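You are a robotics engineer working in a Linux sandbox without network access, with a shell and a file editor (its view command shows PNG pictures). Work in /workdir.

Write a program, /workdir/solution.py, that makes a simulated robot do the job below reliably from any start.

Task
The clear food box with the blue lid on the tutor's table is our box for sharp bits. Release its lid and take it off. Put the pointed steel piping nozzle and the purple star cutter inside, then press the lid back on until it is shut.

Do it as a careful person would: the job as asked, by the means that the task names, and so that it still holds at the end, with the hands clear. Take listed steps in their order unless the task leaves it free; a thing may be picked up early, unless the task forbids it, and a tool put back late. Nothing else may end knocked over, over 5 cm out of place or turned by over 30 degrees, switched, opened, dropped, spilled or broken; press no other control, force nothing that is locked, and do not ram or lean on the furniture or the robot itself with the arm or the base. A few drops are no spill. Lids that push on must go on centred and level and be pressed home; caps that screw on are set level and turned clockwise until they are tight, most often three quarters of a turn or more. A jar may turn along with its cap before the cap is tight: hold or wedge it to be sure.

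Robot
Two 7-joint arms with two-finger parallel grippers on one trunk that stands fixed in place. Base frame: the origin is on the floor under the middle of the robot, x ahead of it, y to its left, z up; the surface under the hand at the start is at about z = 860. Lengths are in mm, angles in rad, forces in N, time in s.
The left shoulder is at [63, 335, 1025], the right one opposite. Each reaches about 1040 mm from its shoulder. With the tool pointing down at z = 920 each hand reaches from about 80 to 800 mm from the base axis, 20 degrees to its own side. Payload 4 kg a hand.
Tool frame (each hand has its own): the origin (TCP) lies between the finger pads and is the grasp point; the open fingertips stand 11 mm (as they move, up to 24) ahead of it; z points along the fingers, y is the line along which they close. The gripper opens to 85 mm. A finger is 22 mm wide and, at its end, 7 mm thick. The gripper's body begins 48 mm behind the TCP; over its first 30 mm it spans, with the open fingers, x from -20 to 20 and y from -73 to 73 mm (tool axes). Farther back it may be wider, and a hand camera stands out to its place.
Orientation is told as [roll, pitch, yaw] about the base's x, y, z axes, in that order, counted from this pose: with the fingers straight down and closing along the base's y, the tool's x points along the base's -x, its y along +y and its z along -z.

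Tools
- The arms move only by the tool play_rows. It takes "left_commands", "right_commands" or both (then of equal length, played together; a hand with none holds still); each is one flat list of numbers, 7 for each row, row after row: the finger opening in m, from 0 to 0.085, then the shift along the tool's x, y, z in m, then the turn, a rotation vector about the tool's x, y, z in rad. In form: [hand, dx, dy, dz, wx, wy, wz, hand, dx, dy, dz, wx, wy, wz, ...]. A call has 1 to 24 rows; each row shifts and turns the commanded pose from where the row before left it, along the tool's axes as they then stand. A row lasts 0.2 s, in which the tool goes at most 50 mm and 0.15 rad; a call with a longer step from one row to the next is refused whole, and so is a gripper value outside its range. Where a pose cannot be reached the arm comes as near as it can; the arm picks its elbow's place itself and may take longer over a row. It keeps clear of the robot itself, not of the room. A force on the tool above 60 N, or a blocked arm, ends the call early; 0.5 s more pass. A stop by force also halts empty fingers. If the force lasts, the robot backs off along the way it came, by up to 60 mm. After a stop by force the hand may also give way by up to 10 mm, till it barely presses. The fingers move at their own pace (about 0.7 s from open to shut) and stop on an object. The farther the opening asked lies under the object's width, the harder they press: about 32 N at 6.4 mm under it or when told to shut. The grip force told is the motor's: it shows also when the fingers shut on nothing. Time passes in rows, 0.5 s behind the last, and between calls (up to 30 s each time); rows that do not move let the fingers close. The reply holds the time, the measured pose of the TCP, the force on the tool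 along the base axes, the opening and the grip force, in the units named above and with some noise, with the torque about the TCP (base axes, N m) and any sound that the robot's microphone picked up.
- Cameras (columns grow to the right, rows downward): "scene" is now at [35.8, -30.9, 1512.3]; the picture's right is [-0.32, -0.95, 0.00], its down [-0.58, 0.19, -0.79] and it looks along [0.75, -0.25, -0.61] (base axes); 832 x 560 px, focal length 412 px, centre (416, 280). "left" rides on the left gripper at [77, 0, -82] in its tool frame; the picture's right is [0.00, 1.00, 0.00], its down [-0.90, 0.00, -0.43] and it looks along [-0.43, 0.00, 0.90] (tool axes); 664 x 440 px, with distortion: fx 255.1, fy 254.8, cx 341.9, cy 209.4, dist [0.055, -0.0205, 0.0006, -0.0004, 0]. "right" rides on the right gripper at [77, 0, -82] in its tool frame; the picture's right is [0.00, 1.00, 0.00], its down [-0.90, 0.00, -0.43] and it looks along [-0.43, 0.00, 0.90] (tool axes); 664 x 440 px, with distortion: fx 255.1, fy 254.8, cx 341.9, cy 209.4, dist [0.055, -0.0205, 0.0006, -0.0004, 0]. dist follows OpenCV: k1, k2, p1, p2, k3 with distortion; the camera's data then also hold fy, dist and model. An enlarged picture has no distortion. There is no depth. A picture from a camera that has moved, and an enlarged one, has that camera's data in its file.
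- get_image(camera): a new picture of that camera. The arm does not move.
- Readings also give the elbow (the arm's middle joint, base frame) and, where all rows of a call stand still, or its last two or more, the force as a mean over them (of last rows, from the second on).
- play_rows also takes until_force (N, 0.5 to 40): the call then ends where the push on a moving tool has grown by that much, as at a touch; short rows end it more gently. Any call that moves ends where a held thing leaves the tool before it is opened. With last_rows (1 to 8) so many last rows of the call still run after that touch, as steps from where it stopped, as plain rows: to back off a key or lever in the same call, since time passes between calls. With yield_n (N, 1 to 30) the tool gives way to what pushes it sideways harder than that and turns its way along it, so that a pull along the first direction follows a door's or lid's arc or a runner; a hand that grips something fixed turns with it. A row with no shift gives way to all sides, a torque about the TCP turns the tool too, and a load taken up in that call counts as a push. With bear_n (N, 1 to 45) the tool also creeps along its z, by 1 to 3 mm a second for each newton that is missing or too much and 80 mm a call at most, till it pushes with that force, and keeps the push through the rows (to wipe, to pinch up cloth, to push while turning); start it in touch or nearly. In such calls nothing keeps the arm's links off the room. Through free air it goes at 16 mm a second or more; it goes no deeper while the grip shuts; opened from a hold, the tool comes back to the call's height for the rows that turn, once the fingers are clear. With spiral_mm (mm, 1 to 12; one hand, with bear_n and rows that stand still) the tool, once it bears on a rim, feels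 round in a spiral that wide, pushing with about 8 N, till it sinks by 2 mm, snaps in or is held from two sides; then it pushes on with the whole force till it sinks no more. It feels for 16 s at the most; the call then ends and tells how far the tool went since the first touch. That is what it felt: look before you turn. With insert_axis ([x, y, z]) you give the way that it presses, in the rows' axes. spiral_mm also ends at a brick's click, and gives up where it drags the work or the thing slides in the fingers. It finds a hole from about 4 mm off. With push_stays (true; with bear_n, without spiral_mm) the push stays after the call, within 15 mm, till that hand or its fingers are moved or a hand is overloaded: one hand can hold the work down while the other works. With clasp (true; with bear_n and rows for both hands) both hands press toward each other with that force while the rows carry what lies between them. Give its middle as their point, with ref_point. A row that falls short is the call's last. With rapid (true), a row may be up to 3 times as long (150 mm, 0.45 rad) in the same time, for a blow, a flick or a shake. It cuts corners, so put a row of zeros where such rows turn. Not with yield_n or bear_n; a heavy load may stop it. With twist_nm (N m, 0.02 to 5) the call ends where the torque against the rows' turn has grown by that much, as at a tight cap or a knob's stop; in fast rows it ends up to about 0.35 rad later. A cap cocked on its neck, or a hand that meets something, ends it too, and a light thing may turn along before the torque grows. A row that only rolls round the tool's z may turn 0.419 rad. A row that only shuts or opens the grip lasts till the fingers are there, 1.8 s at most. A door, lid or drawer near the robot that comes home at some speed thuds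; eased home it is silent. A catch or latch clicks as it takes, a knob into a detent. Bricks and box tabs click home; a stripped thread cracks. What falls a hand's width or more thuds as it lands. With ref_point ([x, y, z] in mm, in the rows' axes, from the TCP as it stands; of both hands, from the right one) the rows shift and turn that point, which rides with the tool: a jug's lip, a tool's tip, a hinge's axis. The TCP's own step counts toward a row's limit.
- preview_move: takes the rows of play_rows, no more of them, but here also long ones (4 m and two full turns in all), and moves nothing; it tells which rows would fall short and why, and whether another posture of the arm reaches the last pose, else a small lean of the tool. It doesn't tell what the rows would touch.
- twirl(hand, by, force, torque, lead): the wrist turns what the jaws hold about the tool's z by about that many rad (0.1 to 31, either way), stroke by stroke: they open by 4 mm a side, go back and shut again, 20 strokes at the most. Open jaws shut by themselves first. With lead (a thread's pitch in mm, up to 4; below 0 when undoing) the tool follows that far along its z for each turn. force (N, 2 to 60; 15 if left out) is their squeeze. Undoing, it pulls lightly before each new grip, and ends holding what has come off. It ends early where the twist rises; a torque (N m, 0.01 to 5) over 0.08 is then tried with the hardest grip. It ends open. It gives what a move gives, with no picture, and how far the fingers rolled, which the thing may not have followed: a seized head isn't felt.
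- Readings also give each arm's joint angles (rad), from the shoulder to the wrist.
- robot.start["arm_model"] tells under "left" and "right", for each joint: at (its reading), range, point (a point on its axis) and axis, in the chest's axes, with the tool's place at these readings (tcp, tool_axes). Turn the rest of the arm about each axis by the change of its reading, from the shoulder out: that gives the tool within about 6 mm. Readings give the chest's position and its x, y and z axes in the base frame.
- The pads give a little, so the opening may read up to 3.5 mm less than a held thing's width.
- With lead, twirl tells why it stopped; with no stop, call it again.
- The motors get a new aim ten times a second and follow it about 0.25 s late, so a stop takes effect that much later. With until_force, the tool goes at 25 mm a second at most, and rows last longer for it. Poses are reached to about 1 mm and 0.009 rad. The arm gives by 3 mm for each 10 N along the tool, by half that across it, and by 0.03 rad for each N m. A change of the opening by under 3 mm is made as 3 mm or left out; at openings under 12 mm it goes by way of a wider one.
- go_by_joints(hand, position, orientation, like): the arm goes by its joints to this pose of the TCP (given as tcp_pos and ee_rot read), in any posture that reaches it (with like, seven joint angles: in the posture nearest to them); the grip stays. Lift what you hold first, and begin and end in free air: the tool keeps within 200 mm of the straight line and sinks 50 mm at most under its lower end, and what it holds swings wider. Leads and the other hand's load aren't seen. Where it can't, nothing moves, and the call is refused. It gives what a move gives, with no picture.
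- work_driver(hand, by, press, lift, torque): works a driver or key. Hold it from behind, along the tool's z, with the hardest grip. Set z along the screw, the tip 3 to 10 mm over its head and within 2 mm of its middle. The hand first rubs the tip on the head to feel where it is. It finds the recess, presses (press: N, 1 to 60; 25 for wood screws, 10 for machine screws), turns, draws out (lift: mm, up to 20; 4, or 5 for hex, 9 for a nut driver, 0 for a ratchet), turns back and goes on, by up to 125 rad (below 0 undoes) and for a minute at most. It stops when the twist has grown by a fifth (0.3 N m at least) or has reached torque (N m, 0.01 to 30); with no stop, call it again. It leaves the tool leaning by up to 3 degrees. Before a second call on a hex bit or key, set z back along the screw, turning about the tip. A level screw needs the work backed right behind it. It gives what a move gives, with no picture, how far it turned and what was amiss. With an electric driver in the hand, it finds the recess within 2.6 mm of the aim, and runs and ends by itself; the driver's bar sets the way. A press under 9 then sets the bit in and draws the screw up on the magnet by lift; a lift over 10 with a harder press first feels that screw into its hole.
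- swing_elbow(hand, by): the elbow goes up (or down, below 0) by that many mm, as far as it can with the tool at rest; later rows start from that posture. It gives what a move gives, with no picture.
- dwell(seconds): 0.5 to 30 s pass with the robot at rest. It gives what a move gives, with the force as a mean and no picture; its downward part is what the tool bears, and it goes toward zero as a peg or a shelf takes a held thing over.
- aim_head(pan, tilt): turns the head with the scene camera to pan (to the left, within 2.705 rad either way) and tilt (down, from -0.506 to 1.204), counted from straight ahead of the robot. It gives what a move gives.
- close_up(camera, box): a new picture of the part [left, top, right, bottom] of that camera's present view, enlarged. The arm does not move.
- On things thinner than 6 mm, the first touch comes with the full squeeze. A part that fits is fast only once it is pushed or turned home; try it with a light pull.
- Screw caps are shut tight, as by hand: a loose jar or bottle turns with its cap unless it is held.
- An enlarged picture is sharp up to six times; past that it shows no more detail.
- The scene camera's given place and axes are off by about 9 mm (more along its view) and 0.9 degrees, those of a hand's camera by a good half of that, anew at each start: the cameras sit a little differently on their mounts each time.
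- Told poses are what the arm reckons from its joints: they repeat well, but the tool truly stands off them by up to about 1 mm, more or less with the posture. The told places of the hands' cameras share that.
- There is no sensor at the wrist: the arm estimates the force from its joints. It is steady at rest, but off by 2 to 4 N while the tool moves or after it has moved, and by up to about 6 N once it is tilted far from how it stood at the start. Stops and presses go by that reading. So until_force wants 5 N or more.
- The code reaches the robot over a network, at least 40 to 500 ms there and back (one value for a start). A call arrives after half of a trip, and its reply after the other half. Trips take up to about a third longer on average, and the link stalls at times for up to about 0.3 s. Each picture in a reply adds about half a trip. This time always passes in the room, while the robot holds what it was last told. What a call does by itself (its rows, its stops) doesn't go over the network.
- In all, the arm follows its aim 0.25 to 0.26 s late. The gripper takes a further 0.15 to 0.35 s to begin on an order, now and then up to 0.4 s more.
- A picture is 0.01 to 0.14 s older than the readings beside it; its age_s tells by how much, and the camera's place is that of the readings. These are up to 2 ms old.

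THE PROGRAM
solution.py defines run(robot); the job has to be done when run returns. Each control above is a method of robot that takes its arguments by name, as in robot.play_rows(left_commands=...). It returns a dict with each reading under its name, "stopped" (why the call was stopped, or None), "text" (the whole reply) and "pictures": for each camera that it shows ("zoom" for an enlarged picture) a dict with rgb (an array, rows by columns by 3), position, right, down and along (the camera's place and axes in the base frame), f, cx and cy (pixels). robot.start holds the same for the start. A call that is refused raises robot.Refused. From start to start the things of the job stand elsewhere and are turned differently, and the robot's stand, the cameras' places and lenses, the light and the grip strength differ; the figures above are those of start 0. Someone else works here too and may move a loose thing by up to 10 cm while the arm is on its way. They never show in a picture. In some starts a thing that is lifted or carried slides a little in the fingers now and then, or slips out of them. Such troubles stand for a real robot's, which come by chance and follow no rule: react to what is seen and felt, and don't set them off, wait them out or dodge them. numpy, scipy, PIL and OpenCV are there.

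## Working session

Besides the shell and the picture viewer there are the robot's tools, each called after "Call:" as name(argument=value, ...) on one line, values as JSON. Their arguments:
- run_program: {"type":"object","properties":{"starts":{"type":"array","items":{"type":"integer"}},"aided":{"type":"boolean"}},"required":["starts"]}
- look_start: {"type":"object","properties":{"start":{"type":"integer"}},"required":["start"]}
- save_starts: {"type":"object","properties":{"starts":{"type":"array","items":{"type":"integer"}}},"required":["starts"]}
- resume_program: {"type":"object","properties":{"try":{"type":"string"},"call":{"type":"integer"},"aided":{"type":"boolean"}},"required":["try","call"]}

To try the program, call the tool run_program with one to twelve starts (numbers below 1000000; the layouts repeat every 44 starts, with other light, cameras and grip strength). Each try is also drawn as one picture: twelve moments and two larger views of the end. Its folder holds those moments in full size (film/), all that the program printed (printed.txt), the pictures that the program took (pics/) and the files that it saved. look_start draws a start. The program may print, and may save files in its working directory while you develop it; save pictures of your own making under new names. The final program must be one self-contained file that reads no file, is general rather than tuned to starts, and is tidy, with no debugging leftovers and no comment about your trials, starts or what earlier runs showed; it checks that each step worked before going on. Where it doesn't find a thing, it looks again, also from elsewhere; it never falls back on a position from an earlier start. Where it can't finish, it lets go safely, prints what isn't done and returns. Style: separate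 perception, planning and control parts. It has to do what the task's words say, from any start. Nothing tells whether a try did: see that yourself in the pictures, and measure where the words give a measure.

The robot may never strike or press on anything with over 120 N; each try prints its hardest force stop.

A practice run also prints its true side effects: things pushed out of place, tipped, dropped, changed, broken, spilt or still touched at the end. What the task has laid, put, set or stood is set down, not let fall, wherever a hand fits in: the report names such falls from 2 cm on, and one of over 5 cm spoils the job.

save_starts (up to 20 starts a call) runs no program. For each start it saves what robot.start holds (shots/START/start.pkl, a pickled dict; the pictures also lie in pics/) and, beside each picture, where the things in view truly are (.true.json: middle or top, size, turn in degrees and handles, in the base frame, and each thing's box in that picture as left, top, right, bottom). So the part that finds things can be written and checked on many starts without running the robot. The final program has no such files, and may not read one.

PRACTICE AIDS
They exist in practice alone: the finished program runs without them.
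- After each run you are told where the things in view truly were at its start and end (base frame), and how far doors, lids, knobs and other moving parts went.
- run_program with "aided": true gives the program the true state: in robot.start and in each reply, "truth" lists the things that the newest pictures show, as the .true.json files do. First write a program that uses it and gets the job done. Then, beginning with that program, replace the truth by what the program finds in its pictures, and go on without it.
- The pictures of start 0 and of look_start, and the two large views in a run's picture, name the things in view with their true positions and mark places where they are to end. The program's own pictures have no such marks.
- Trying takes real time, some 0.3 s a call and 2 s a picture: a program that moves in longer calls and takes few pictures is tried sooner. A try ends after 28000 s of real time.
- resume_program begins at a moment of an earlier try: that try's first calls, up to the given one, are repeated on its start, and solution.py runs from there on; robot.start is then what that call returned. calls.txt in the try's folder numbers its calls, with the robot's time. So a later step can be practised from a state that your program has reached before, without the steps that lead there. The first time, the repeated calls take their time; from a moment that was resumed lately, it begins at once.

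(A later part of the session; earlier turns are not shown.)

```bash
cd /workdir; cat src/a_geometry.py src/d_control.py
```

```text
"""Open the clear food box, put the piping nozzle and the star cutter in, and shut it again.

Lengths are in mm, angles in rad, and poses are 4 x 4 matrices in the base frame. The parts are:
geometry, perception, planning, control, and the job that ties them together.
"""
import itertools
import re
from dataclasses import dataclass, replace
from functools import partial

import cv2
import numpy as np
from scipy.optimize import least_squares
from scipy.spatial.transform import Rotation

# =====================================================================================
# Geometry
# =====================================================================================

HANDS = ('left', 'right')
SHARP_BITS = ('nozzle', 'star')
TABLE_Z = 860.0
UP = np.array([0.0, 0.0, 1.0])
FINGERS_DOWN = np.diag([-1.0, 1.0, -1.0])


class Trouble(Exception):
    """A step could not be done."""


def pose(position=(0, 0, 0), axes=None):
    T = np.eye(4)
    T[:3, 3] = position
    if axes is not None:
        T[:3, :3] = axes
    return T


def turn(x=0.0, y=0.0, z=0.0):
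    """The pose that only turns, by this rotation vector."""
    return pose(axes=Rotation.from_rotvec([x, y, z]).as_matrix())


def shift(x=0.0, y=0.0, z=0.0):
    return pose((x, y, z))


def nudge(step):
    """The pose of a shift and a rotation vector, given as six numbers."""
    return shift(*step[:3]) @ turn(*step[3:])


def step_of(T):
    return np.r_[T[:3, 3], Rotation.from_matrix(T[:3, :3]).as_rotvec()]


def inverse(T):
    return pose(-T[:3, :3].T @ T[:3, 3], T[:3, :3].T)


def apply(T, points):
    return points @ T[:3, :3].T + T[:3, 3]


def upright(x, y, z, yaw=0.0):
    return shift(x, y, z) @ turn(z=yaw)


def yaw_of(T):
    return np.arctan2(T[1, 0], T[0, 0])


def tilt_of(T):
    return np.arccos(np.clip(T[2, 2], -1, 1))


def apart(A, B):
    """Distance and angle between two poses."""
    step = step_of(inverse(A) @ B)
    return np.linalg.norm(step[:3]), np.linalg.norm(step[3:])


def levelled(T, z):
    """The level pose at the same place, z over the table."""
    return upright(*T[:2, 3], TABLE_Z + z, yaw_of(T))


def turned_like(T, other, symmetry):
    """Of the poses in which a symmetric thing looks the same, the one nearest to another pose."""
    pitch = 2 * np.pi / symmetry
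    return T @ turn(z=np.round(yaw_of(inverse(T) @ other) / pitch) * pitch)


def aim(heading, dip, roll=0.0):
    """Tool axes with the fingers pointing along a heading, dip under the horizontal.

    At roll 0 the fingers close horizontally and the camera rides on top.
    """
    along = np.array([np.cos(heading) * np.cos(dip), np.sin(heading) * np.cos(dip), -np.sin(dip)])
    closing = np.array([np.sin(heading), -np.cos(heading), 0.0])
    return pose(axes=np.column_stack([np.cross(closing, along), closing, along])) @ turn(z=roll)


def rounded_outline(half_length, half_width, radius, z, segments=6):
    """The corners of a rounded rectangle whose length lies along x."""
    points = []
    for quarter, (sx, sy) in enumerate([(1, 1), (-1, 1), (-1, -1), (1, -1)]):
        for angle in (quarter + np.linspace(0, 1, segments + 1)) * np.pi / 2:
            points.append([sx * (half_length - radius) + radius * np.cos(angle),
                           sy * (half_width - radius) + radius * np.sin(angle), z])
    return np.array(points)


def cuboid(xs, ys, zs):
    return np.array(list(itertools.product(xs, ys, zs)), float)


def filled(xs, ys, zs, spacing):
    return cuboid(*(np.linspace(low, high, int(np.ceil((high - low) / spacing)) + 1)
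                    for low, high in (xs, ys, zs)))


def stations(starts, ends, count):
    """Evenly spread poses from each start to each end, both included."""
    share = np.linspace(0, 1, count + 1)[:, None]
    turns = Rotation.from_matrix(starts[:, :3, :3].swapaxes(1, 2) @ ends[:, :3, :3]).as_rotvec()
    turned = Rotation.from_rotvec((turns[:, None] * share).reshape(-1, 3)).as_matrix()
    poses = np.repeat(starts[:, None], count + 1, 1)
    poses[..., :3, :3] = poses[..., :3, :3] @ turned.reshape(len(starts), -1, 3, 3)
    poses[..., :3, 3] += (ends - starts)[:, None, :3, 3] * share
    return poses


def raised(poses, by):
    poses = np.array(poses)
    poses[..., 2, 3] += by
    return poses


def star_petals():
    spokes = np.arange(-3, 4)
    radius = (STAR_RADIUS - 0.9) * (1 - np.abs(spokes) / 6)
    angle = spokes * np.pi / 15
    flat = np.vstack([[0, 0], np.column_stack([radius * np.cos(angle), radius * np.sin(angle)])])
    petal = np.array([[x, y, z] for x, y in flat for z in (0, STAR_HEIGHT)])
    return [apply(turn(z=k * STAR_PITCH), petal) for k in range(5)]


# The things. Each has its origin under its middle; the lid's lies at its skirt's lower edge.
# A shape is a list of convex parts, each given by its corners.
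TABLE_HALF = np.array([300.0, 500.0])
RIM_Z, BOX_FLOOR_Z = 61.0, 4.0
LID_SHUT_Z, LID_RESTING_Z, LID_PARKED_Z = 51.0, 53.0, 10.0
LID_HALF_WIDTH, LID_DISH_Z = 49.0, 13.0
STAR_RADIUS, STAR_HEIGHT, STAR_PITCH = 27.2, 20.0, 2 * np.pi / 5
ICING_Z, LYING_ICING_X, LYING_ICING_Z = 24.5, 15.0, 9.0
FLANGE, FLANGE_WIDTH, FLANGE_Z = (81.0, 45.0, 25.6), 6.5, 59.5

LID_SHAPE = [np.vstack([rounded_outline(84.8, 48.75, 29.4, z) for z in (0, 15.4)])]
LID_FLAPS = [cuboid([side * 83.3, side * 86.3], [-25, 25], [-LID_PARKED_Z, 10]) for side in (1, -1)]
STAR_SHAPE = star_petals()
ON_TWO_TIPS = pose((0, -STAR_HEIGHT / 2, 22), [[0, 1, 0], [0, 0, 1], [1, 0, 0]])
TIPPED_STAR_SHAPE = [apply(ON_TWO_TIPS, petal) for petal in STAR_SHAPE]
CAKE_SHAPE = [np.vstack([rounded_outline(r, r, r, z) for z in (0, top)])
              for r, top in [(122, 12), (100, 185), (68, 262)]]


@dataclass
class Scene:
    """What is known of the table: the poses of the things, None while one is not found.

    tipped names the nozzle if it lies on its side, and the star if it stands on two of its tips.
    """
    table: np.ndarray = None
    box: np.ndarray = None
    lid: np.ndarray = None
    nozzle: np.ndarray = None
    star: np.ndarray = None
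    cookie: np.ndarray = None
    cake: np.ndarray = None
    tipped: frozenset = frozenset()


# =====================================================================================
# Control
# =====================================================================================

BRISK, STEADY, SLOW, CREEPING = 30.0, 15.0, 5.0, 1.5  # mm in a row
ROWS_IN_A_CALL = 24


class Body:
    """Moves the robot, and keeps its latest readings and what it has heard."""

    def __init__(self, robot):
        self.robot, self.readings = robot, dict(robot.start)
        self.openings = dict.fromkeys(HANDS, WIDE_OPEN)
        self.sounds = []

    def call(self, control, **arguments):
        try:
            reply = getattr(self.robot, control)(**arguments)
        except self.robot.Refused as refusal:
            raise Trouble(f'{control} was refused ({refusal})') from refusal
        self.readings.update(reply)
        self.sounds += re.findall(r'heard: (\w+)', reply['text'])
        return reply

    def tool(self, hand):
        axes = Rotation.from_euler('xyz', self.readings[hand + '_ee_rot']).as_matrix() @ FINGERS_DOWN
        return pose(self.readings[hand + '_tcp_pos'], axes)

    def posture(self, hand):
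        return np.array(self.readings[hand + '_joint angles'], float)

    def gap(self, hand):
        return self.readings[hand + '_finger_gap']

    def holds(self, hand):
        return self.openings[hand] == 0 and self.gap(hand) > 5

    def play(self, hand, steps, **options):
        """Play steps of the tool. Returns why they were stopped, if they were."""
        for first in range(0, len(steps), ROWS_IN_A_CALL):
            rows = [[self.openings[hand] / 1000, *(step[:3] / 1000), *step[3:]]
                    for step in steps[first:first + ROWS_IN_A_CALL]]
            reply = self.call('play_rows', **{hand + '_commands': np.ravel(rows).tolist()}, **options)
            if reply['stopped'] and 'left the tool' in reply['stopped']:
                self.openings[hand] = max(self.gap(hand), 15)
                raise Trouble(f'the {hand} hand lost what it held')
            if reply['stopped']:
                return reply['stopped']
        return None

    def steps_to(self, hand, goal, pace):
        start = self.tool(hand)
        distance, angle = apart(start, goal)
        count = int(max(distance / pace, angle / min(0.12, pace / 100))) + 1
        poses = stations(start[None], goal[None], count)[0]
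        return [step_of(inverse(here) @ there) for here, there in zip(poses, poses[1:])]

    def move(self, hand, goal, pace=BRISK, exactly=False):
        """Go straight to a pose through free air."""
        for again in (False, True):
            stopped = self.play(hand, self.steps_to(hand, goal, pace))
            if stopped:
                raise Trouble(f'the {hand} hand was stopped ({stopped})')
            distance, angle = apart(self.tool(hand), goal)
            if distance < 10 and angle < 0.06 and (again or not exactly):
                return
        raise Trouble(f'the {hand} hand fell short of its pose')

    def feel(self, hand, goal, pace=CREEPING, force=5.0):
        """Go straight to a pose until something is touched. Returns whether something was.

        The force is only an estimate, so a touch counts once a second push gets no farther.
        """
        last = None
        while stopped := self.play(hand, self.steps_to(hand, goal, pace), until_force=force):
            if 'blocked' in stopped or last is not None and apart(last, self.tool(hand))[0] < 2:
                return True
            last = self.tool(hand)
        return False

    def jaws(self, hand, opening, step=np.zeros(6)):
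        """Set the fingers' opening, and meanwhile make one small step."""
        if opening != self.openings[hand] or step.any():
            self.openings[hand] = opening
            self.play(hand, [step, np.zeros(6)] if step.any() else [step])

    def grip(self, hand, width, leeway):
        """Shut the fingers on something of a known width."""
        self.jaws(hand, 0)
        if abs(self.gap(hand) - width) > leeway:
            raise Trouble(f'the {hand} fingers shut to {self.gap(hand):.0f} mm instead of {width:.0f}')

    def swing(self, hand, tool, posture):
        """Go by the joints to a pose, in a given posture."""
        angles = Rotation.from_matrix(tool[:3, :3] @ FINGERS_DOWN).as_euler('xyz')
        reply = self.call('go_by_joints', hand=hand, position=tool[:3, 3].tolist(),
                          orientation=angles.tolist(), like=posture.tolist())
        if reply['stopped']:
            raise Trouble(f'the {hand} arm was stopped ({reply["stopped"]})')

    def press(self, hand, force):
        """Push straight down until the push has grown to a force."""
        self.play(hand, self.steps_to(hand, raised(self.tool(hand), -47), 2.0), until_force=force)
```

```bash
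cd /workdir; cat src/c_planning.py
```

```text
# =====================================================================================
# Planning
# =====================================================================================

WIDE_OPEN = 85.0
WRIST_BEHIND_TCP = 309.5
STOWED = np.array([-0.7, 0.1, 0.0, 1.2, 0.0, 1.7, 0.0])
CARRY_Z = 84.0
PINCH_DIP = 0.6
LID_JAWS = 29.0
OUTLOOKS = [(0.0, 1.15), (0.0, 0.6), (1.1, 0.8), (-1.1, 0.8)]  # heading and dip; glare differs between them


class Arm:
    """The kinematics of one arm, for many postures at a time."""

    def __init__(self, start, hand):
        model = start['arm_model'][hand]
        chest = pose(start['chest position'], np.array(start['chest axes']).T)
        self.at, self.range = np.array(model['at']), np.array(model['range'])
        self.points = apply(chest, np.array(model['point']))
        axes = np.array(model['axis']) @ chest[:3, :3].T
        self.axes = axes / np.linalg.norm(axes, axis=1, keepdims=True)
        self.cross = np.cross(np.eye(3), self.axes[:, None])
        self.tool = chest @ pose(model['tcp'], np.array(model['tool_axes']).T)
        self.shoulder = np.r_[self.points[0, :2], self.points[1, 2]]

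    def forward(self, postures):
        """The tool's poses, and a point on each joint's axis with that axis."""
        T = np.tile(np.eye(4), (len(postures), 1, 1))
        joint = T.copy()
        points, axes = [], []
        for point, axis, cross, angle in zip(self.points, self.axes, self.cross, (postures - self.at).T):
            points.append(T[:, :3, :3] @ point + T[:, :3, 3])
            axes.append(T[:, :3, :3] @ axis)
            angle = angle[:, None, None]
            joint[:, :3, :3] = np.eye(3) + np.sin(angle) * cross + (1 - np.cos(angle)) * (cross @ cross)
            joint[:, :3, 3] = point - joint[:, :3, :3] @ point
            T = T @ joint
        return T @ self.tool, np.stack(points, 1), np.stack(axes, 1)

    def track(self, postures, goals, rounds, free=np.ones(7)):
        """Least joint motion towards the goals. Returns the postures and which ones got there."""
        for _ in range(rounds):
            tools, points, axes = self.forward(postures)
            turns = Rotation.from_matrix(goals[:, :3, :3] @ tools[:, :3, :3].swapaxes(1, 2)).as_rotvec()
            errors = np.hstack([(goals - tools)[:, :3, 3] / 300, turns])
            slopes = np.concatenate([np.cross(axes, tools[:, None, :3, 3] - points) / 300, axes], 2)
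            slopes *= free[:, None]
            damped = slopes.swapaxes(1, 2) @ slopes + 1e-3 * np.eye(6)
            steps = (slopes @ np.linalg.solve(damped, errors[..., None]))[..., 0]
            postures = postures + steps / np.maximum(1, np.abs(steps).max(1, keepdims=True) / 0.5)
        return postures, np.linalg.norm(errors, axis=1) < 0.01

    def postures_for(self, goals):
        """Six postures for each goal: three places of the elbow, the wrist either way round."""
        toward = wrist_of(goals) - self.shoulder
        seeds = np.tile([0, 0.5, 0, 1.3, 0, 1.1, 0], (len(goals), 3, 1))
        seeds[..., 0] = np.arctan2(toward[:, 1], toward[:, 0])[:, None] * self.axes[0, 2]
        seeds[..., 2] = [-0.5, 0, 0.5]
        seeds, goals = seeds.reshape(-1, 7), np.repeat(goals, 3, 0)
        roll = self.forward(seeds)[0][:, :3, :3].swapaxes(1, 2) @ goals[:, :3, :3]
        seeds[:, 6] = np.arctan2(roll[:, 1, 0] - roll[:, 0, 1], roll[:, 0, 0] + roll[:, 1, 1])
        seeds[:, 6] *= np.sign(self.axes[6] @ self.tool[:3, 2])
        postures = self.track(seeds, goals, 18, free=np.array([1, 1, 0, 1, 1, 1, 1]))[0]
        flipped = postures * [1, 1, 1, 1, 1, -1, 1] + [0, 0, 0, 0, np.pi, 0, np.pi]
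        return (np.stack([postures, flipped], 1).reshape(-1, 6, 7) + np.pi) % (2 * np.pi) - np.pi

    def links(self, postures):
        """Middles of balls that fill the upper arm and the forearm."""
        points = self.forward(postures.reshape(-1, 7))[1]
        share = np.linspace(0, 1, 6)[:, None]
        balls = [points[:, None, a] * (1 - share) + points[:, None, b] * share for a, b in [(2, 3), (3, 5)]]
        return np.concatenate(balls, 1).reshape(*postures.shape[:-1], -1, 3)

    def strain(self, paths):
        """How awkward each path of postures is; endless where it comes to a joint's stop."""
        slack = np.minimum(paths - self.range[:, 0], self.range[:, 1] - paths).min((1, 2))
        wrist_bend = np.abs(paths[..., 5]).min(1)
        travel = np.abs(np.diff(paths, axis=1)).sum((1, 2))
        cost = (2 * np.exp(-slack / 0.15) + 1.5 * np.exp(-wrist_bend / 0.15) + 0.04 * travel
                + 0.2 * np.abs(paths[..., 2]).max(1))
        return np.where(slack > 0.07, cost, np.inf)


def wrist_of(tools):
    return tools[..., :3, 3] - WRIST_BEHIND_TCP * tools[..., :3, 2]


def fingertip_ahead(opening):
    return np.sqrt(57 ** 2 - (opening / 2 - 6) ** 2) - 32.7


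def hand_balls(opening):
    """The gripper, its camera and the wrist, as rows of x, y, z and radius in the tool's frame."""
    half, tip = opening / 2, fingertip_ahead(opening)
    rungs = [(11, half, half + 7, tip), (11, half, half + 7, tip - 7)]
    rungs += [(11 + 3 * (back > 30), half, half + 13.5, tip - back) for back in (12, 19, 26, 33, 40)]
    rungs += [(14, half + 4, half + 23, tip - 45), (19, half + 6, half + 32.5, tip - 50),
              (19, 30, half / 2 + 50, tip / 2 - 60), (19, 30, max(66, half + 28), -70), (19, 30, 58, -92)]
    finger = np.vstack([cuboid([-x, 0, x], [inner, outer], [z]) for x, inner, outer, z in rungs])
    points = np.vstack([finger, finger * [1, -1, 1],
                        filled((-20, 20), (-30, 30), (-92, -48), 22),
                        filled((64, 97), (-14, 14), (-119, -80), 20),
                        filled((-55, -30), (-20, 20), (-126, -87), 25),
                        filled((40, 78), (-46, 46), (-173, -139), 35)])
    wrist = [[0, 0, -z, 42 + 6 * (z > 180)] for z in (125, 160, 200, 240, 280, 310)]
    return np.vstack([np.pad(points, ((0, 0), (0, 1))), wrist])


def body_balls(name, scene):
    """A carried thing, in its own frame."""
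    if name == 'lid':
        points = np.vstack([filled((-70, 70), (-49, 49), (0, 17), 18),
                            filled((-86, 86), (-25, 25), (-10, 10), 22)])
    elif name == 'star':
        points = np.vstack(TIPPED_STAR_SHAPE if name in scene.tipped else STAR_SHAPE)
    elif name in scene.tipped:
        points = np.vstack([cuboid([-14, 8], [-11, 11], [0, 22]), cuboid([30], [-5, 5], [0, 12])])
    else:
        points = np.vstack([rounded_outline(12, 12, 12, z, 2) for z in (0, 25)] + [[0, 0, 46]])
    return np.pad(points, ((0, 0), (0, 1)))


def slab(half_length, half_width, radius, low, high, x=0.0):
    def distance(points):
        side = rounded_distance(points - np.float32([x, 0, 0]), half_length, half_width, radius)
        cap = np.maximum(points[..., 2] - high, low - points[..., 2])
        return np.hypot(np.maximum(side, 0), np.maximum(cap, 0)) + np.minimum(np.maximum(side, cap), 0)
    return distance


def drum(radius, high):
    return slab(radius, radius, radius, -50, high)


def box_walls(points):
    """Distance to everything under the rim that is not the inside of the open box."""
    flare = 6 * np.clip(points[..., 2] / RIM_Z, 0, 1)
    side, cap = flare - rounded_distance(points, 69, 32.5, 17), points[..., 2] - RIM_Z
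    return np.hypot(np.maximum(side, 0), np.maximum(cap, 0)) + np.minimum(np.maximum(side, cap), 0)


def obstacles(scene, other_arm=None):
    """For each thing: its pose, the distance functions of its parts, and the berth it is given."""
    standing = [drum(12, 6), drum(10.5, 18), drum(8.5, 44)]
    nozzle = [slab(23, 12, 8, -50, 24, x=8)] if 'nozzle' in scene.tipped else standing
    star = slab(STAR_RADIUS, 10, 1, -50, 50) if 'star' in scene.tipped else drum(STAR_RADIUS, STAR_HEIGHT)
    things = {
        'table': (scene.table, [lambda points: points[..., 2]], 0),
        'rail': (scene.table, [slab(24, 510, 0, -50, 88, x=-290), slab(50, 135, 0, -50, 34, x=-240),
                               slab(34, 135, 0, -50, 80, x=-256)], 2),
        'trunk': (shift(x=-40), [slab(140, 130, 60, 0, 1700)], 0),
        'cake': (scene.cake, [drum(132, 13), drum(112, 195), drum(80, 270)], 4),
        'cookie': (scene.cookie, [drum(36, 9)], 4),
        'box': (scene.box, [slab(74, 38, 20, -50, 28), slab(81, 45, 25, 28, RIM_Z)], 2),
        'walls': (scene.box, [box_walls], 0),
        'lid': (scene.lid, [slab(86, 49, 27, -10, 17)], 2),
        'star': (scene.star, [star], 2),
        'nozzle': (scene.nozzle, nozzle, 2),
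    }
    if other_arm is not None:
        balls = [lambda points, ball=ball: np.linalg.norm(points - ball[:3], axis=-1) - ball[3]
                 for ball in other_arm]
        things['arm'] = (pose(), balls, 10)
    return {name: entry for name, entry in things.items() if entry[0] is not None}


def clearances(things, middles, radii):
    """For each thing, the room left between it and each set of balls. middles: sets x balls x 3."""
    rooms = []
    for T, parts, berth in things:
        local = apply(inverse(T).astype(np.float32), middles.astype(np.float32).reshape(-1, 3))
        distance = np.min([part(local) for part in parts], 0).reshape(middles.shape[:2])
        rooms.append((distance - radii).min(1) - berth)
    return np.array(rooms)


def swept(tools, balls):
    """The balls of a body at each of its poses. tools: sets x poses x 4 x 4."""
    middles = balls[:, :3] @ tools[..., :3, :3].swapaxes(-1, -2) + tools[..., None, :3, 3]
    return middles.reshape(len(tools), -1, 3), np.tile(balls[:, 3], tools.shape[1])


@dataclass
class Leg:
    """One straight stretch of a route."""
    opening: float
    near: tuple = ()
    steps: int = 2
    loaded: bool = False
    in_box: bool = False


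@dataclass
class Plan:
    hand: str
    poses: np.ndarray
    postures: np.ndarray
    cost: float
    choice: int
    grip: np.ndarray = None
    spot: np.ndarray = None


@dataclass
class Grips:
    """The ways to take a thing, in its own frame.

    Each way has four tool poses: to look from, close by, gripping, and drawn back after letting
    go. turns are the turns that leave the thing looking the same.
    """
    ways: np.ndarray
    costs: np.ndarray
    turns: np.ndarray
    opening: float
    width: float
    release: float


def top_grips(contact, overlap, headings, symmetry, opening, width, tilts, look_rolls=(0.0,)):
    """Grips from above, leaning about the line along which the fingers close."""
    ways, costs = [], []
    for heading, tilt, roll in itertools.product(headings, tilts, look_rolls):
        tool = shift(*contact) @ aim(heading, np.pi / 2 - tilt) @ shift(z=overlap - fingertip_ahead(width))
        ways.append([tool @ shift(z=-100) @ turn(z=roll), tool @ shift(z=-50), tool, raised(tool, CARRY_Z)])
        costs.append(5 * tilt ** 2 - 0.4 * tilt)
    turns = np.array([turn(z=k * 2 * np.pi / symmetry) for k in range(symmetry)])
    return Grips(np.array(ways), np.array(costs), turns, opening, width, width + 6)


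def pinch_pose(roll):
    """The tool across the lid's long edge: one finger under the skirt, one on the rim."""
    tool = shift(y=-LID_HALF_WIDTH) @ aim(np.pi / 2, PINCH_DIP) @ shift(x=10.3, z=-18.3)
    return tool @ turn(z=roll)


def grips_for(name, scene):
    tilts = np.array([-0.45, -0.3, -0.15, 0, 0.15, 0.25, 0.35, 0.45, 0.55])
    both_ways, stereo = (0, np.pi), (-0.9, 0.9)
    if name == 'star' and name in scene.tipped:
        return top_grips((0, 0, 33), 9, both_ways, 2, 42, STAR_HEIGHT, tilts)
    if name == 'star':
        between_two_tips = (STAR_RADIUS * np.cos(STAR_PITCH), 0, 14)
        return top_grips(between_two_tips, 4.5, both_ways, 5, 70, 52, tilts)
    if name == 'nozzle' and name in scene.tipped:
        return top_grips((0, 0, 10), 5.5, both_ways, 1, 40, 19, tilts[1:-2] * 0.8, stereo)
    if name == 'nozzle':
        return top_grips((0, 0, 22), 0, (0,), 18, 38, 15, tilts, stereo)
    ways = []
    for roll in (-np.pi / 2, np.pi / 2):
        tool = pinch_pose(roll)
        beside = shift(y=-20, z=2) @ tool
        ways.append([beside @ shift(z=-75), beside, tool, beside])
    return Grips(np.array(ways), np.zeros(2), np.array([turn(), turn(z=np.pi)]), 22, 21, 22)


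class Planner:
    """Chooses, for each step, a hand and a route that it can reach and that keeps clear."""

    def __init__(self, start, posture_of):
        self.arms = {hand: Arm(start, hand) for hand in HANDS}
        self.posture_of = posture_of
        self.shunned = []

    def aversion(self, tools):
        """A cost for starting from where a step has gone wrong before."""
        costs = np.zeros(len(tools))
        for shunned in self.shunned:
            offsets = (tools - shunned)[:, :3] / [0.4, 0.4, 0.4, 40]
            costs += 2 * np.exp(-(offsets ** 2).sum((1, 2)))
        return costs

    def crowding(self, hand, routes, legs, things, load=None):
        """How tight each route is for the hand and its load; endless if it collides or is too far."""
        stretch = np.linalg.norm(wrist_of(routes) - self.arms[hand].shoulder, axis=-1)
        costs = np.exp((np.minimum(stretch.max(1), 730) - 722) / 14) + self.aversion(routes[:, 0])
        costs[(stretch.max(1) > 727) | (stretch.min(1) < 275)] = np.inf
        for k, leg in enumerate(legs):
            open_ = np.flatnonzero(np.isfinite(costs))
            if not len(open_):
                break
            tools = stations(routes[open_, k], routes[open_, k + 1], leg.steps)
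            skipped = (*leg.near, 'box' if leg.in_box else 'walls')
            around = [entry for name, entry in things.items() if name not in skipped]
            room = clearances(around, *swept(tools, hand_balls(leg.opening)))
            if leg.loaded:
                balls, in_tool = load
                beside = [entry for name, entry in things.items() if name not in (*skipped, 'table')]
                room = np.vstack([room, clearances(beside, *swept(tools @ in_tool[open_, None], balls))])
            costs[open_] += np.where(room.min(0) < 0, np.inf, np.exp(-np.abs(room) / 5).sum(0))
        return costs

    def choose(self, hand, routes, costs, legs, things, load=None, from_here=False):
        """The best route that the arm can follow, or None. The cheap ones are tried first."""
        arm, now = self.arms[hand], self.posture_of(hand)
        order = np.argsort(costs)[:min(np.isfinite(costs).sum(), 600)]
        around = [things[name] for name in ('table', 'rail', 'trunk', 'cake', 'arm') if name in things]
        for batch in np.split(order, range(60, len(order), 60)):
            batch_load = load and (load[0], load[1][batch])
            totals = costs[batch] + self.crowding(hand, routes[batch], legs, things, batch_load)
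            batch, totals = batch[np.isfinite(totals)], totals[np.isfinite(totals)]
            if not len(batch):
                continue
            postures = np.tile(now, (len(batch), 1, 1))
            if not from_here:
                postures = arm.postures_for(routes[batch, 0])
< truncated lines 310-320 >
            totals = totals + arm.strain(path) + np.exp(-np.abs(room) / 20)
            totals += 0.12 * np.abs(path[:, 0] - now).max(1)
            totals[~reached | (room < 0)] = np.inf
            best = totals.argmin()
            if np.isfinite(totals[best]):
                return Plan(hand, routes[batch[best]], path[best, marks], totals[best], batch[best])
        return None

    def way(self, hand, goal, opening, scene, other_arm=None):
        """Postures through which the empty hand can go by its joints to a goal posture."""
        arm, now = self.arms[hand], self.posture_of(hand)
        things = [entry for name, entry in obstacles(scene, other_arm).items() if name != 'walls']
        up = np.array([0, -1, 0, 0, 0, 0, 0])
        middle = (now + goal) / 2
        options = [[]] + [[middle + lift * up] for lift in (0.15, 0.3, 0.5)]
        options += [[now + lift * up, goal + lift * up] for lift in (0.2, 0.4, 0.6)] + [[STOWED]]
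        rooms = []
        for option in options:
            stops = [now, *option, goal]
            path = np.vstack([np.linspace(a, b, 20) for a, b in zip(stops, stops[1:])])
            room = np.minimum(clearances(things, *swept(arm.forward(path)[0][:, None], hand_balls(opening))),
                              clearances(things, arm.links(path), 55)).min(0)
            if room.min() > min(30, 0.85 * room[0], 0.85 * room[-1], room[0] - 1, room[-1] - 1):
                return stops[1:]
            rooms.append((room.min(), stops[1:]))
        room, stops = max(rooms, key=lambda entry: entry[0])
        return stops if room > 5 else None

    def views(self, scene, target, stances, hands=HANDS, outlook=OUTLOOKS[0]):
        """Poses that point a hand at a target, one for each stance: a distance and a roll."""
        wanted = aim(*outlook)[:3, 2]
        routes, costs = [], []
        for heading, dip in itertools.product(np.radians(np.arange(-180, 180, 15)), (0.6, 0.8, 1.0, 1.15, 1.3)):
            tool = shift(*target) @ aim(heading, dip)
            routes.append([tool @ shift(z=-distance) @ turn(z=roll) for distance, roll in stances])
            costs.append(3 * np.sum((tool[:3, 2] - wanted) ** 2))
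        routes = np.array(routes)
        legs = [Leg(WIDE_OPEN, steps=4)] * len(stances)
        routes, things = np.concatenate([routes, routes[:, -1:]], 1), obstacles(scene)
        for name, (T, parts, berth) in things.items():
            things[name] = T, parts, berth + 20
        return best_of(self.choose(hand, routes, costs + self.crowding(hand, routes, legs, things), legs, things)
                       for hand in hands)

    def hold(self, scene, hand):
        """The route on which a hand takes the box low down at one end. spot: where the box then is."""
        routes, costs, boxes = [], [], []
        for end, askew, dip in itertools.product((0, np.pi), np.arange(-4, 5) * 0.05, (0.45, 0.52)):
            fingertips = scene.box @ turn(z=end) @ shift(x=-48) @ turn(z=askew)
            tool = fingertips @ shift(z=16) @ aim(0, dip) @ shift(z=-fingertip_ahead(77))
            routes.append([raised(tool @ shift(z=-85), 35), tool @ shift(z=-65), tool])
            costs.append(6 * abs(askew) + 3 * (dip - 0.45))
            boxes.append(fingertips @ shift(x=48) @ turn(z=-end))
        legs = [Leg(WIDE_OPEN), Leg(WIDE_OPEN, ('box', 'lid', 'table'), 4)]
        plan = self.choose(hand, np.array(routes), np.array(costs), legs, obstacles(scene))
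        return plan and replace(plan, spot=boxes[plan.choice])

    def pinch(self, scene, hand, other_arm):
        """The route on which a hand takes the shut lid by its edge and lifts it."""
        seats = scene.lid @ np.array([turn(), turn(), turn(z=np.pi), turn(z=np.pi)])
        grips = np.array([pinch_pose(roll) for roll in (-np.pi / 2, np.pi / 2)] * 2)
        tools = seats @ grips
        routes = np.array([[tool @ shift(z=-80), tool @ shift(z=-45), tool, *(unhooking(seat) @ grip)]
                           for tool, seat, grip in zip(tools, raised(seats, 2), grips)])
        legs = [Leg(60), Leg(40, ('box', 'lid'), 3)] + [Leg(21, ('box', 'lid'), 1)] * 3
        plan = self.choose(hand, routes, np.zeros(len(grips)), legs, obstacles(scene, other_arm))
        return plan and replace(plan, grip=grips[plan.choice])

    def arm_balls(self, hand, posture):
        """A coarse body of one arm, for the other one to keep clear of."""
        arm = self.arms[hand]
        tool = arm.forward(posture[None])[0][0]
        body = np.array([[0, y, z, 22] for y in (-52, 52) for z in (-5, -35, -65)]
                        + [[0, 0, -80, 42], [80, 0, -100, 28], [50, -25, -156, 35], [50, 25, -156, 35]]
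                        + [[0, 0, -z, 48] for z in (130, 190, 250)], float)
        body[:, :3] = apply(tool, body[:, :3])
        return np.vstack([body, np.pad(arm.links(posture), ((0, 0), (0, 1)), constant_values=55)])

    def opening(self, scene):
        """The plans of the hand that holds the box and of the one that lifts the lid, or None."""
        pairs = []
        for holder, lifter in (HANDS, HANDS[::-1]):
            hold = self.hold(scene, holder)
            if hold:
                held = replace(scene, box=hold.spot, lid=raised(hold.spot, LID_SHUT_Z))
                pinch = self.pinch(held, lifter, self.arm_balls(holder, hold.postures[-1]))
                if pinch:
                    pairs.append((hold, pinch))
        return min(pairs, key=lambda pair: pair[0].cost + pair[1].cost, default=None)

    def transfer(self, scene, name, spots, spot_costs, to_box=False, hands=HANDS, held=None):
        """The route that takes a thing and sets it on one of the spots.

        Its poses: look, close by, grip, lifted, over the spot, set down, drawn back. With held (the
        tool's pose in the thing's frame) the hand has the thing already and starts where it is.
        """
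        grips, thing = grips_for(name, scene), getattr(scene, name)
        if held is not None:
            way = grips.ways[np.abs(grips.ways[:, 2, :3, :3] - held[:3, :3]).sum((1, 2)).argmin()]
            ways = np.array([[held, held, held, way[3] @ inverse(way[2]) @ held]])
            grips = replace(grips, ways=ways, costs=np.zeros(1), turns=np.eye(4)[None])
        things = obstacles(replace(scene, **{name: None}))
        if name == 'lid':
            things = {other: entry for other, entry in things.items()
                      if not (lid_covers(scene, other) or other in SHARP_BITS and over_box(scene, entry[0]))}
        from_box = ('box',) if name == 'lid' and over_box(scene, thing, 60) else ()
        onto_box = ('box',) if name == 'lid' and to_box else ()
        in_box = to_box and name != 'lid'
        pick_legs = [Leg(grips.opening, from_box, 2), Leg(grips.opening, ('table', *from_box), 3),
                     Leg(grips.width, ('table', *from_box), 2)]
        if held is not None:
            pick_legs = [Leg(grips.width, tuple(set(things) - {'trunk'}), 1)] * 3
        place_legs = [Leg(grips.release, ('table', *onto_box), 3, True, in_box),
                      Leg(grips.release, ('table', *onto_box), 1, False, in_box)]
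        legs = pick_legs + [Leg(grips.width, (), 8, True)] + place_legs

        body, in_tool = body_balls(name, scene), np.linalg.inv(grips.ways[:, 2])
        underside = apply(thing, body[:, :3])[:, 2].min() - body[:, 2].min()
        picks = (thing @ grips.turns)[:, None, None] @ grips.ways[:, :3]
        lifted = raised(picks[:, :, 2:], TABLE_Z + CARRY_Z - underside)
        picks = np.concatenate([picks, lifted], 2)
        places = spots[:, None, None] @ grips.ways[:, [2, 2, 3]]
        places[:, :, 0, 2, 3] += TABLE_Z + CARRY_Z - spots[:, None, 2, 3]
        if onto_box:
            places[:, :, :2] = hooking(spots)[:2].swapaxes(0, 1)[:, None] @ grips.ways[:, 2:3]
        turning = np.arccos(np.clip((thing @ grips.turns)[:, :3, 0] @ spots[:, :3, 0].T, -1, 1))

        def part_costs(hand, parts, part_legs):
            load = body, np.tile(in_tool, (len(parts), 1, 1))
            flat = parts.reshape(-1, *parts.shape[2:])
            return self.crowding(hand, flat, part_legs, things, load).reshape(parts.shape[:2])

        plans = []
        for hand in hands:
            pick_costs = part_costs(hand, picks, pick_legs) + grips.costs
            if not np.isfinite(pick_costs).any():
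                continue
            place_costs = part_costs(hand, places[:, :, 1:], [replace(place_legs[0], steps=1, loaded=not in_box)])
            costs = (pick_costs[:, None] + place_costs + spot_costs[:, None]
                     + np.where(turning < 2.8, 0.2 * turning, np.inf)[..., None])
            side, spot, way = np.unravel_index(np.argsort(costs, axis=None)[:600], costs.shape)
            routes = np.concatenate([picks[side, way], places[spot, way]], 1)
            plan = self.choose(hand, routes, costs[side, spot, way], legs, things,
                               (body, in_tool[way]), held is not None)
            if plan:
                plans.append(replace(plan, grip=grips.ways[way[plan.choice], 2], spot=spots[spot[plan.choice]]))
        return best_of(plans)

    def into_box(self, scene, name, hands=HANDS, held=None):
        """The route into the box; where the hand does not fit down to the floor, as deep as it does."""
        spots, costs = spots_in_box(scene, name)
        for short in (0, 7, 14, 21):
            plan = self.transfer(scene, name, raised(spots, short), costs, True, hands, held)
            if plan:
                return plan
        return None

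    def press(self, scene):
        """The route on which shut fingers come down on the middle of the lid."""
        routes, costs = [], []
        for heading, tilt in itertools.product(np.radians(np.arange(-180, 180, 20)), (0, 0.15, 0.3, 0.45, 0.6)):
            tool = shift(*scene.lid[:3, 3]) @ shift(z=LID_DISH_Z) @ aim(heading, np.pi / 2 - tilt)
            tool = tool @ shift(z=-fingertip_ahead(0))
            routes.append([raised(tool @ shift(z=-85), 20), raised(tool, 20), raised(tool, -5)])
            costs.append(4 * (tilt - 0.15) ** 2)
        routes, legs, things = np.array(routes), [Leg(0), Leg(0, ('box', 'lid'))], obstacles(scene)
        return best_of(self.choose(hand, routes, costs + self.crowding(hand, routes, legs, things), legs, things)
                       for hand in HANDS)


def best_of(plans):
    return min(filter(None, plans), key=lambda plan: plan.cost, default=None)


def over_box(scene, T, margin=0.0):
    """Whether a thing's origin lies within the box's opening, seen from above."""
    return rounded_distance(apply(inverse(scene.box), T[:3, 3]), 75, 39, 20) < margin


def other_hand(hand):
    return HANDS[1 - HANDS.index(hand)]


def lid_is_parked(scene):
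    return scene.lid[2, 3] < TABLE_Z + LID_PARKED_Z + 20 and tilt_of(scene.lid) < 0.14


def lid_covers(scene, name):
    """Whether the lid has come to lie on the table where a sharp bit was last seen."""
    if name not in SHARP_BITS or getattr(scene, name) is None or over_box(scene, scene.lid):
        return False
    return rounded_distance(apply(inverse(scene.lid), getattr(scene, name)[:3, 3]), 85, 49, 29) < 10


def lid_is_seated(lid):
    """Whether the lid's skirt is down over the rim all round."""
    return tilt_of(lid) < 0.06 and abs(lid[2, 3] - TABLE_Z - LID_SHUT_Z) < 7


def lid_jaws_shift(tool):
    """The shift that keeps the lower finger in its place when the jaws open from the lid's edge."""
    return shift(y=np.sign(tool[2, 1]) * (LID_JAWS - 21) / 2)


def hinged(seat, stages):
    """Poses of the lid near a seat. Each stage: its gripped edge's y and z from there, and its tilt."""
    return np.array([seat @ shift(y=y - 46, z=z) @ turn(x=tilt) @ shift(y=46) for y, z, tilt in stages])


def unhooking(lid):
    """The lid's way off the box: far edge up, drawn back until the finger clears the rim, lifted."""
    seat = upright(*apply(lid, np.array([0, -46, 0])), yaw_of(lid)) @ shift(y=46)
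    return hinged(seat, [(1.5, 3, 0.27), (-8, 3, 0.27), (-8, 31, 0.27)])


def hooking(seat):
    """The lid's way onto the box: over it, near edge down, pushed snug, half down, level, seated.

    The lid has next to no play. It keeps pushing the box a little, which centres the box under it.
    """
    return hinged(seat, [(-8, 31, 0.27), (-8, 1.5, 0.27), (2, 1.5, 0.27), (3, 2, 0.14), (8, 2.5, 0),
                         (8.5, 0, -0.02)])


def under_skirt(lid, tool):
    """The pose in which the open jaws' lower finger lies under the skirt, as low as a table lets it."""
    place = np.sign(apply(inverse(lid), tool[:3, 3])[1]) * (LID_HALF_WIDTH + 3.5)
    return pose(apply(lid, np.array([0, place, 20.5])), tool[:3, :3])


def spots_in_box(scene, name):
    """The nozzle goes to an end, which leaves the middle to the star and the wider grip on it."""
    if name == 'lid':
        rows = [(0, 0, LID_RESTING_Z, yaw, 0) for yaw in (0, np.pi)]
    elif name == 'star':
        rows = [(x, y, BOX_FLOOR_Z, side * np.pi / 2 + askew, 0) for x in (-24, -16, -12, -7, 0, 7, 12, 16, 24)
                for y in (-5, 0, 5) for side in (-1, 1) for askew in (-0.12, 0, 0.12)]
    else:
        rows = [(end * x, y, BOX_FLOOR_Z, quarter * np.pi / 2 + askew, abs(50 - x) / 8) for end in (-1, 1)
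                for x in (30, 36, 41, 46, 50) for y in (-14, 0, 14) for quarter in range(4)
                for askew in (-0.35, 0, 0.35)]
    return np.array([scene.box @ upright(*row[:4]) for row in rows]), np.array([row[4] for row in rows], float)


def spots_on_table(scene, name, near=None, keep_free=None):
    """Free places for a thing; the nearer, and the more room they leave around others, the better."""
    thing = getattr(scene, name)
    reach, z = (75, LID_PARKED_Z) if name == 'lid' else (28, 0.0)
    yaws = yaw_of(thing) + np.arange(-3, 4) * 0.35 if name == 'lid' else np.radians(np.arange(0, 360, 45))
    places = apply(scene.table, plane_grid(TABLE_HALF - reach - 30, 35.0).reshape(-1, 3))
    others = obstacles(replace(scene, **{name: None}))
    rooms = {other: clearances([others[other]], places[:, None] + 10 * UP, reach)[0]
             for other in others if other not in ('table', 'walls')}
    costs = np.linalg.norm(places - (thing if near is None else near)[:3, 3], axis=1) / 200
    for other, room in rooms.items():
        wanted = {'star': 70, 'nozzle': 70, 'box': 45 if name == 'lid' else 80, 'cake': 60}.get(other, 15)
        costs += np.where(room < 5, np.inf, 4 * np.maximum(1 - room / wanted, 0))
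    if keep_free is not None:
        low = keep_free[keep_free[:, 2] < TABLE_Z + 70, :2]
        costs[np.linalg.norm(places[:, None, :2] - low, axis=-1).min(1) < reach + 25] = np.inf
    best = np.argsort(costs)[:min(np.isfinite(costs).sum(), 400 // len(yaws))]
    spots = [upright(*place[:2], TABLE_Z + z, yaw) for place in places[best] for yaw in yaws]
    return np.array(spots), np.repeat(costs[best], len(yaws))
```

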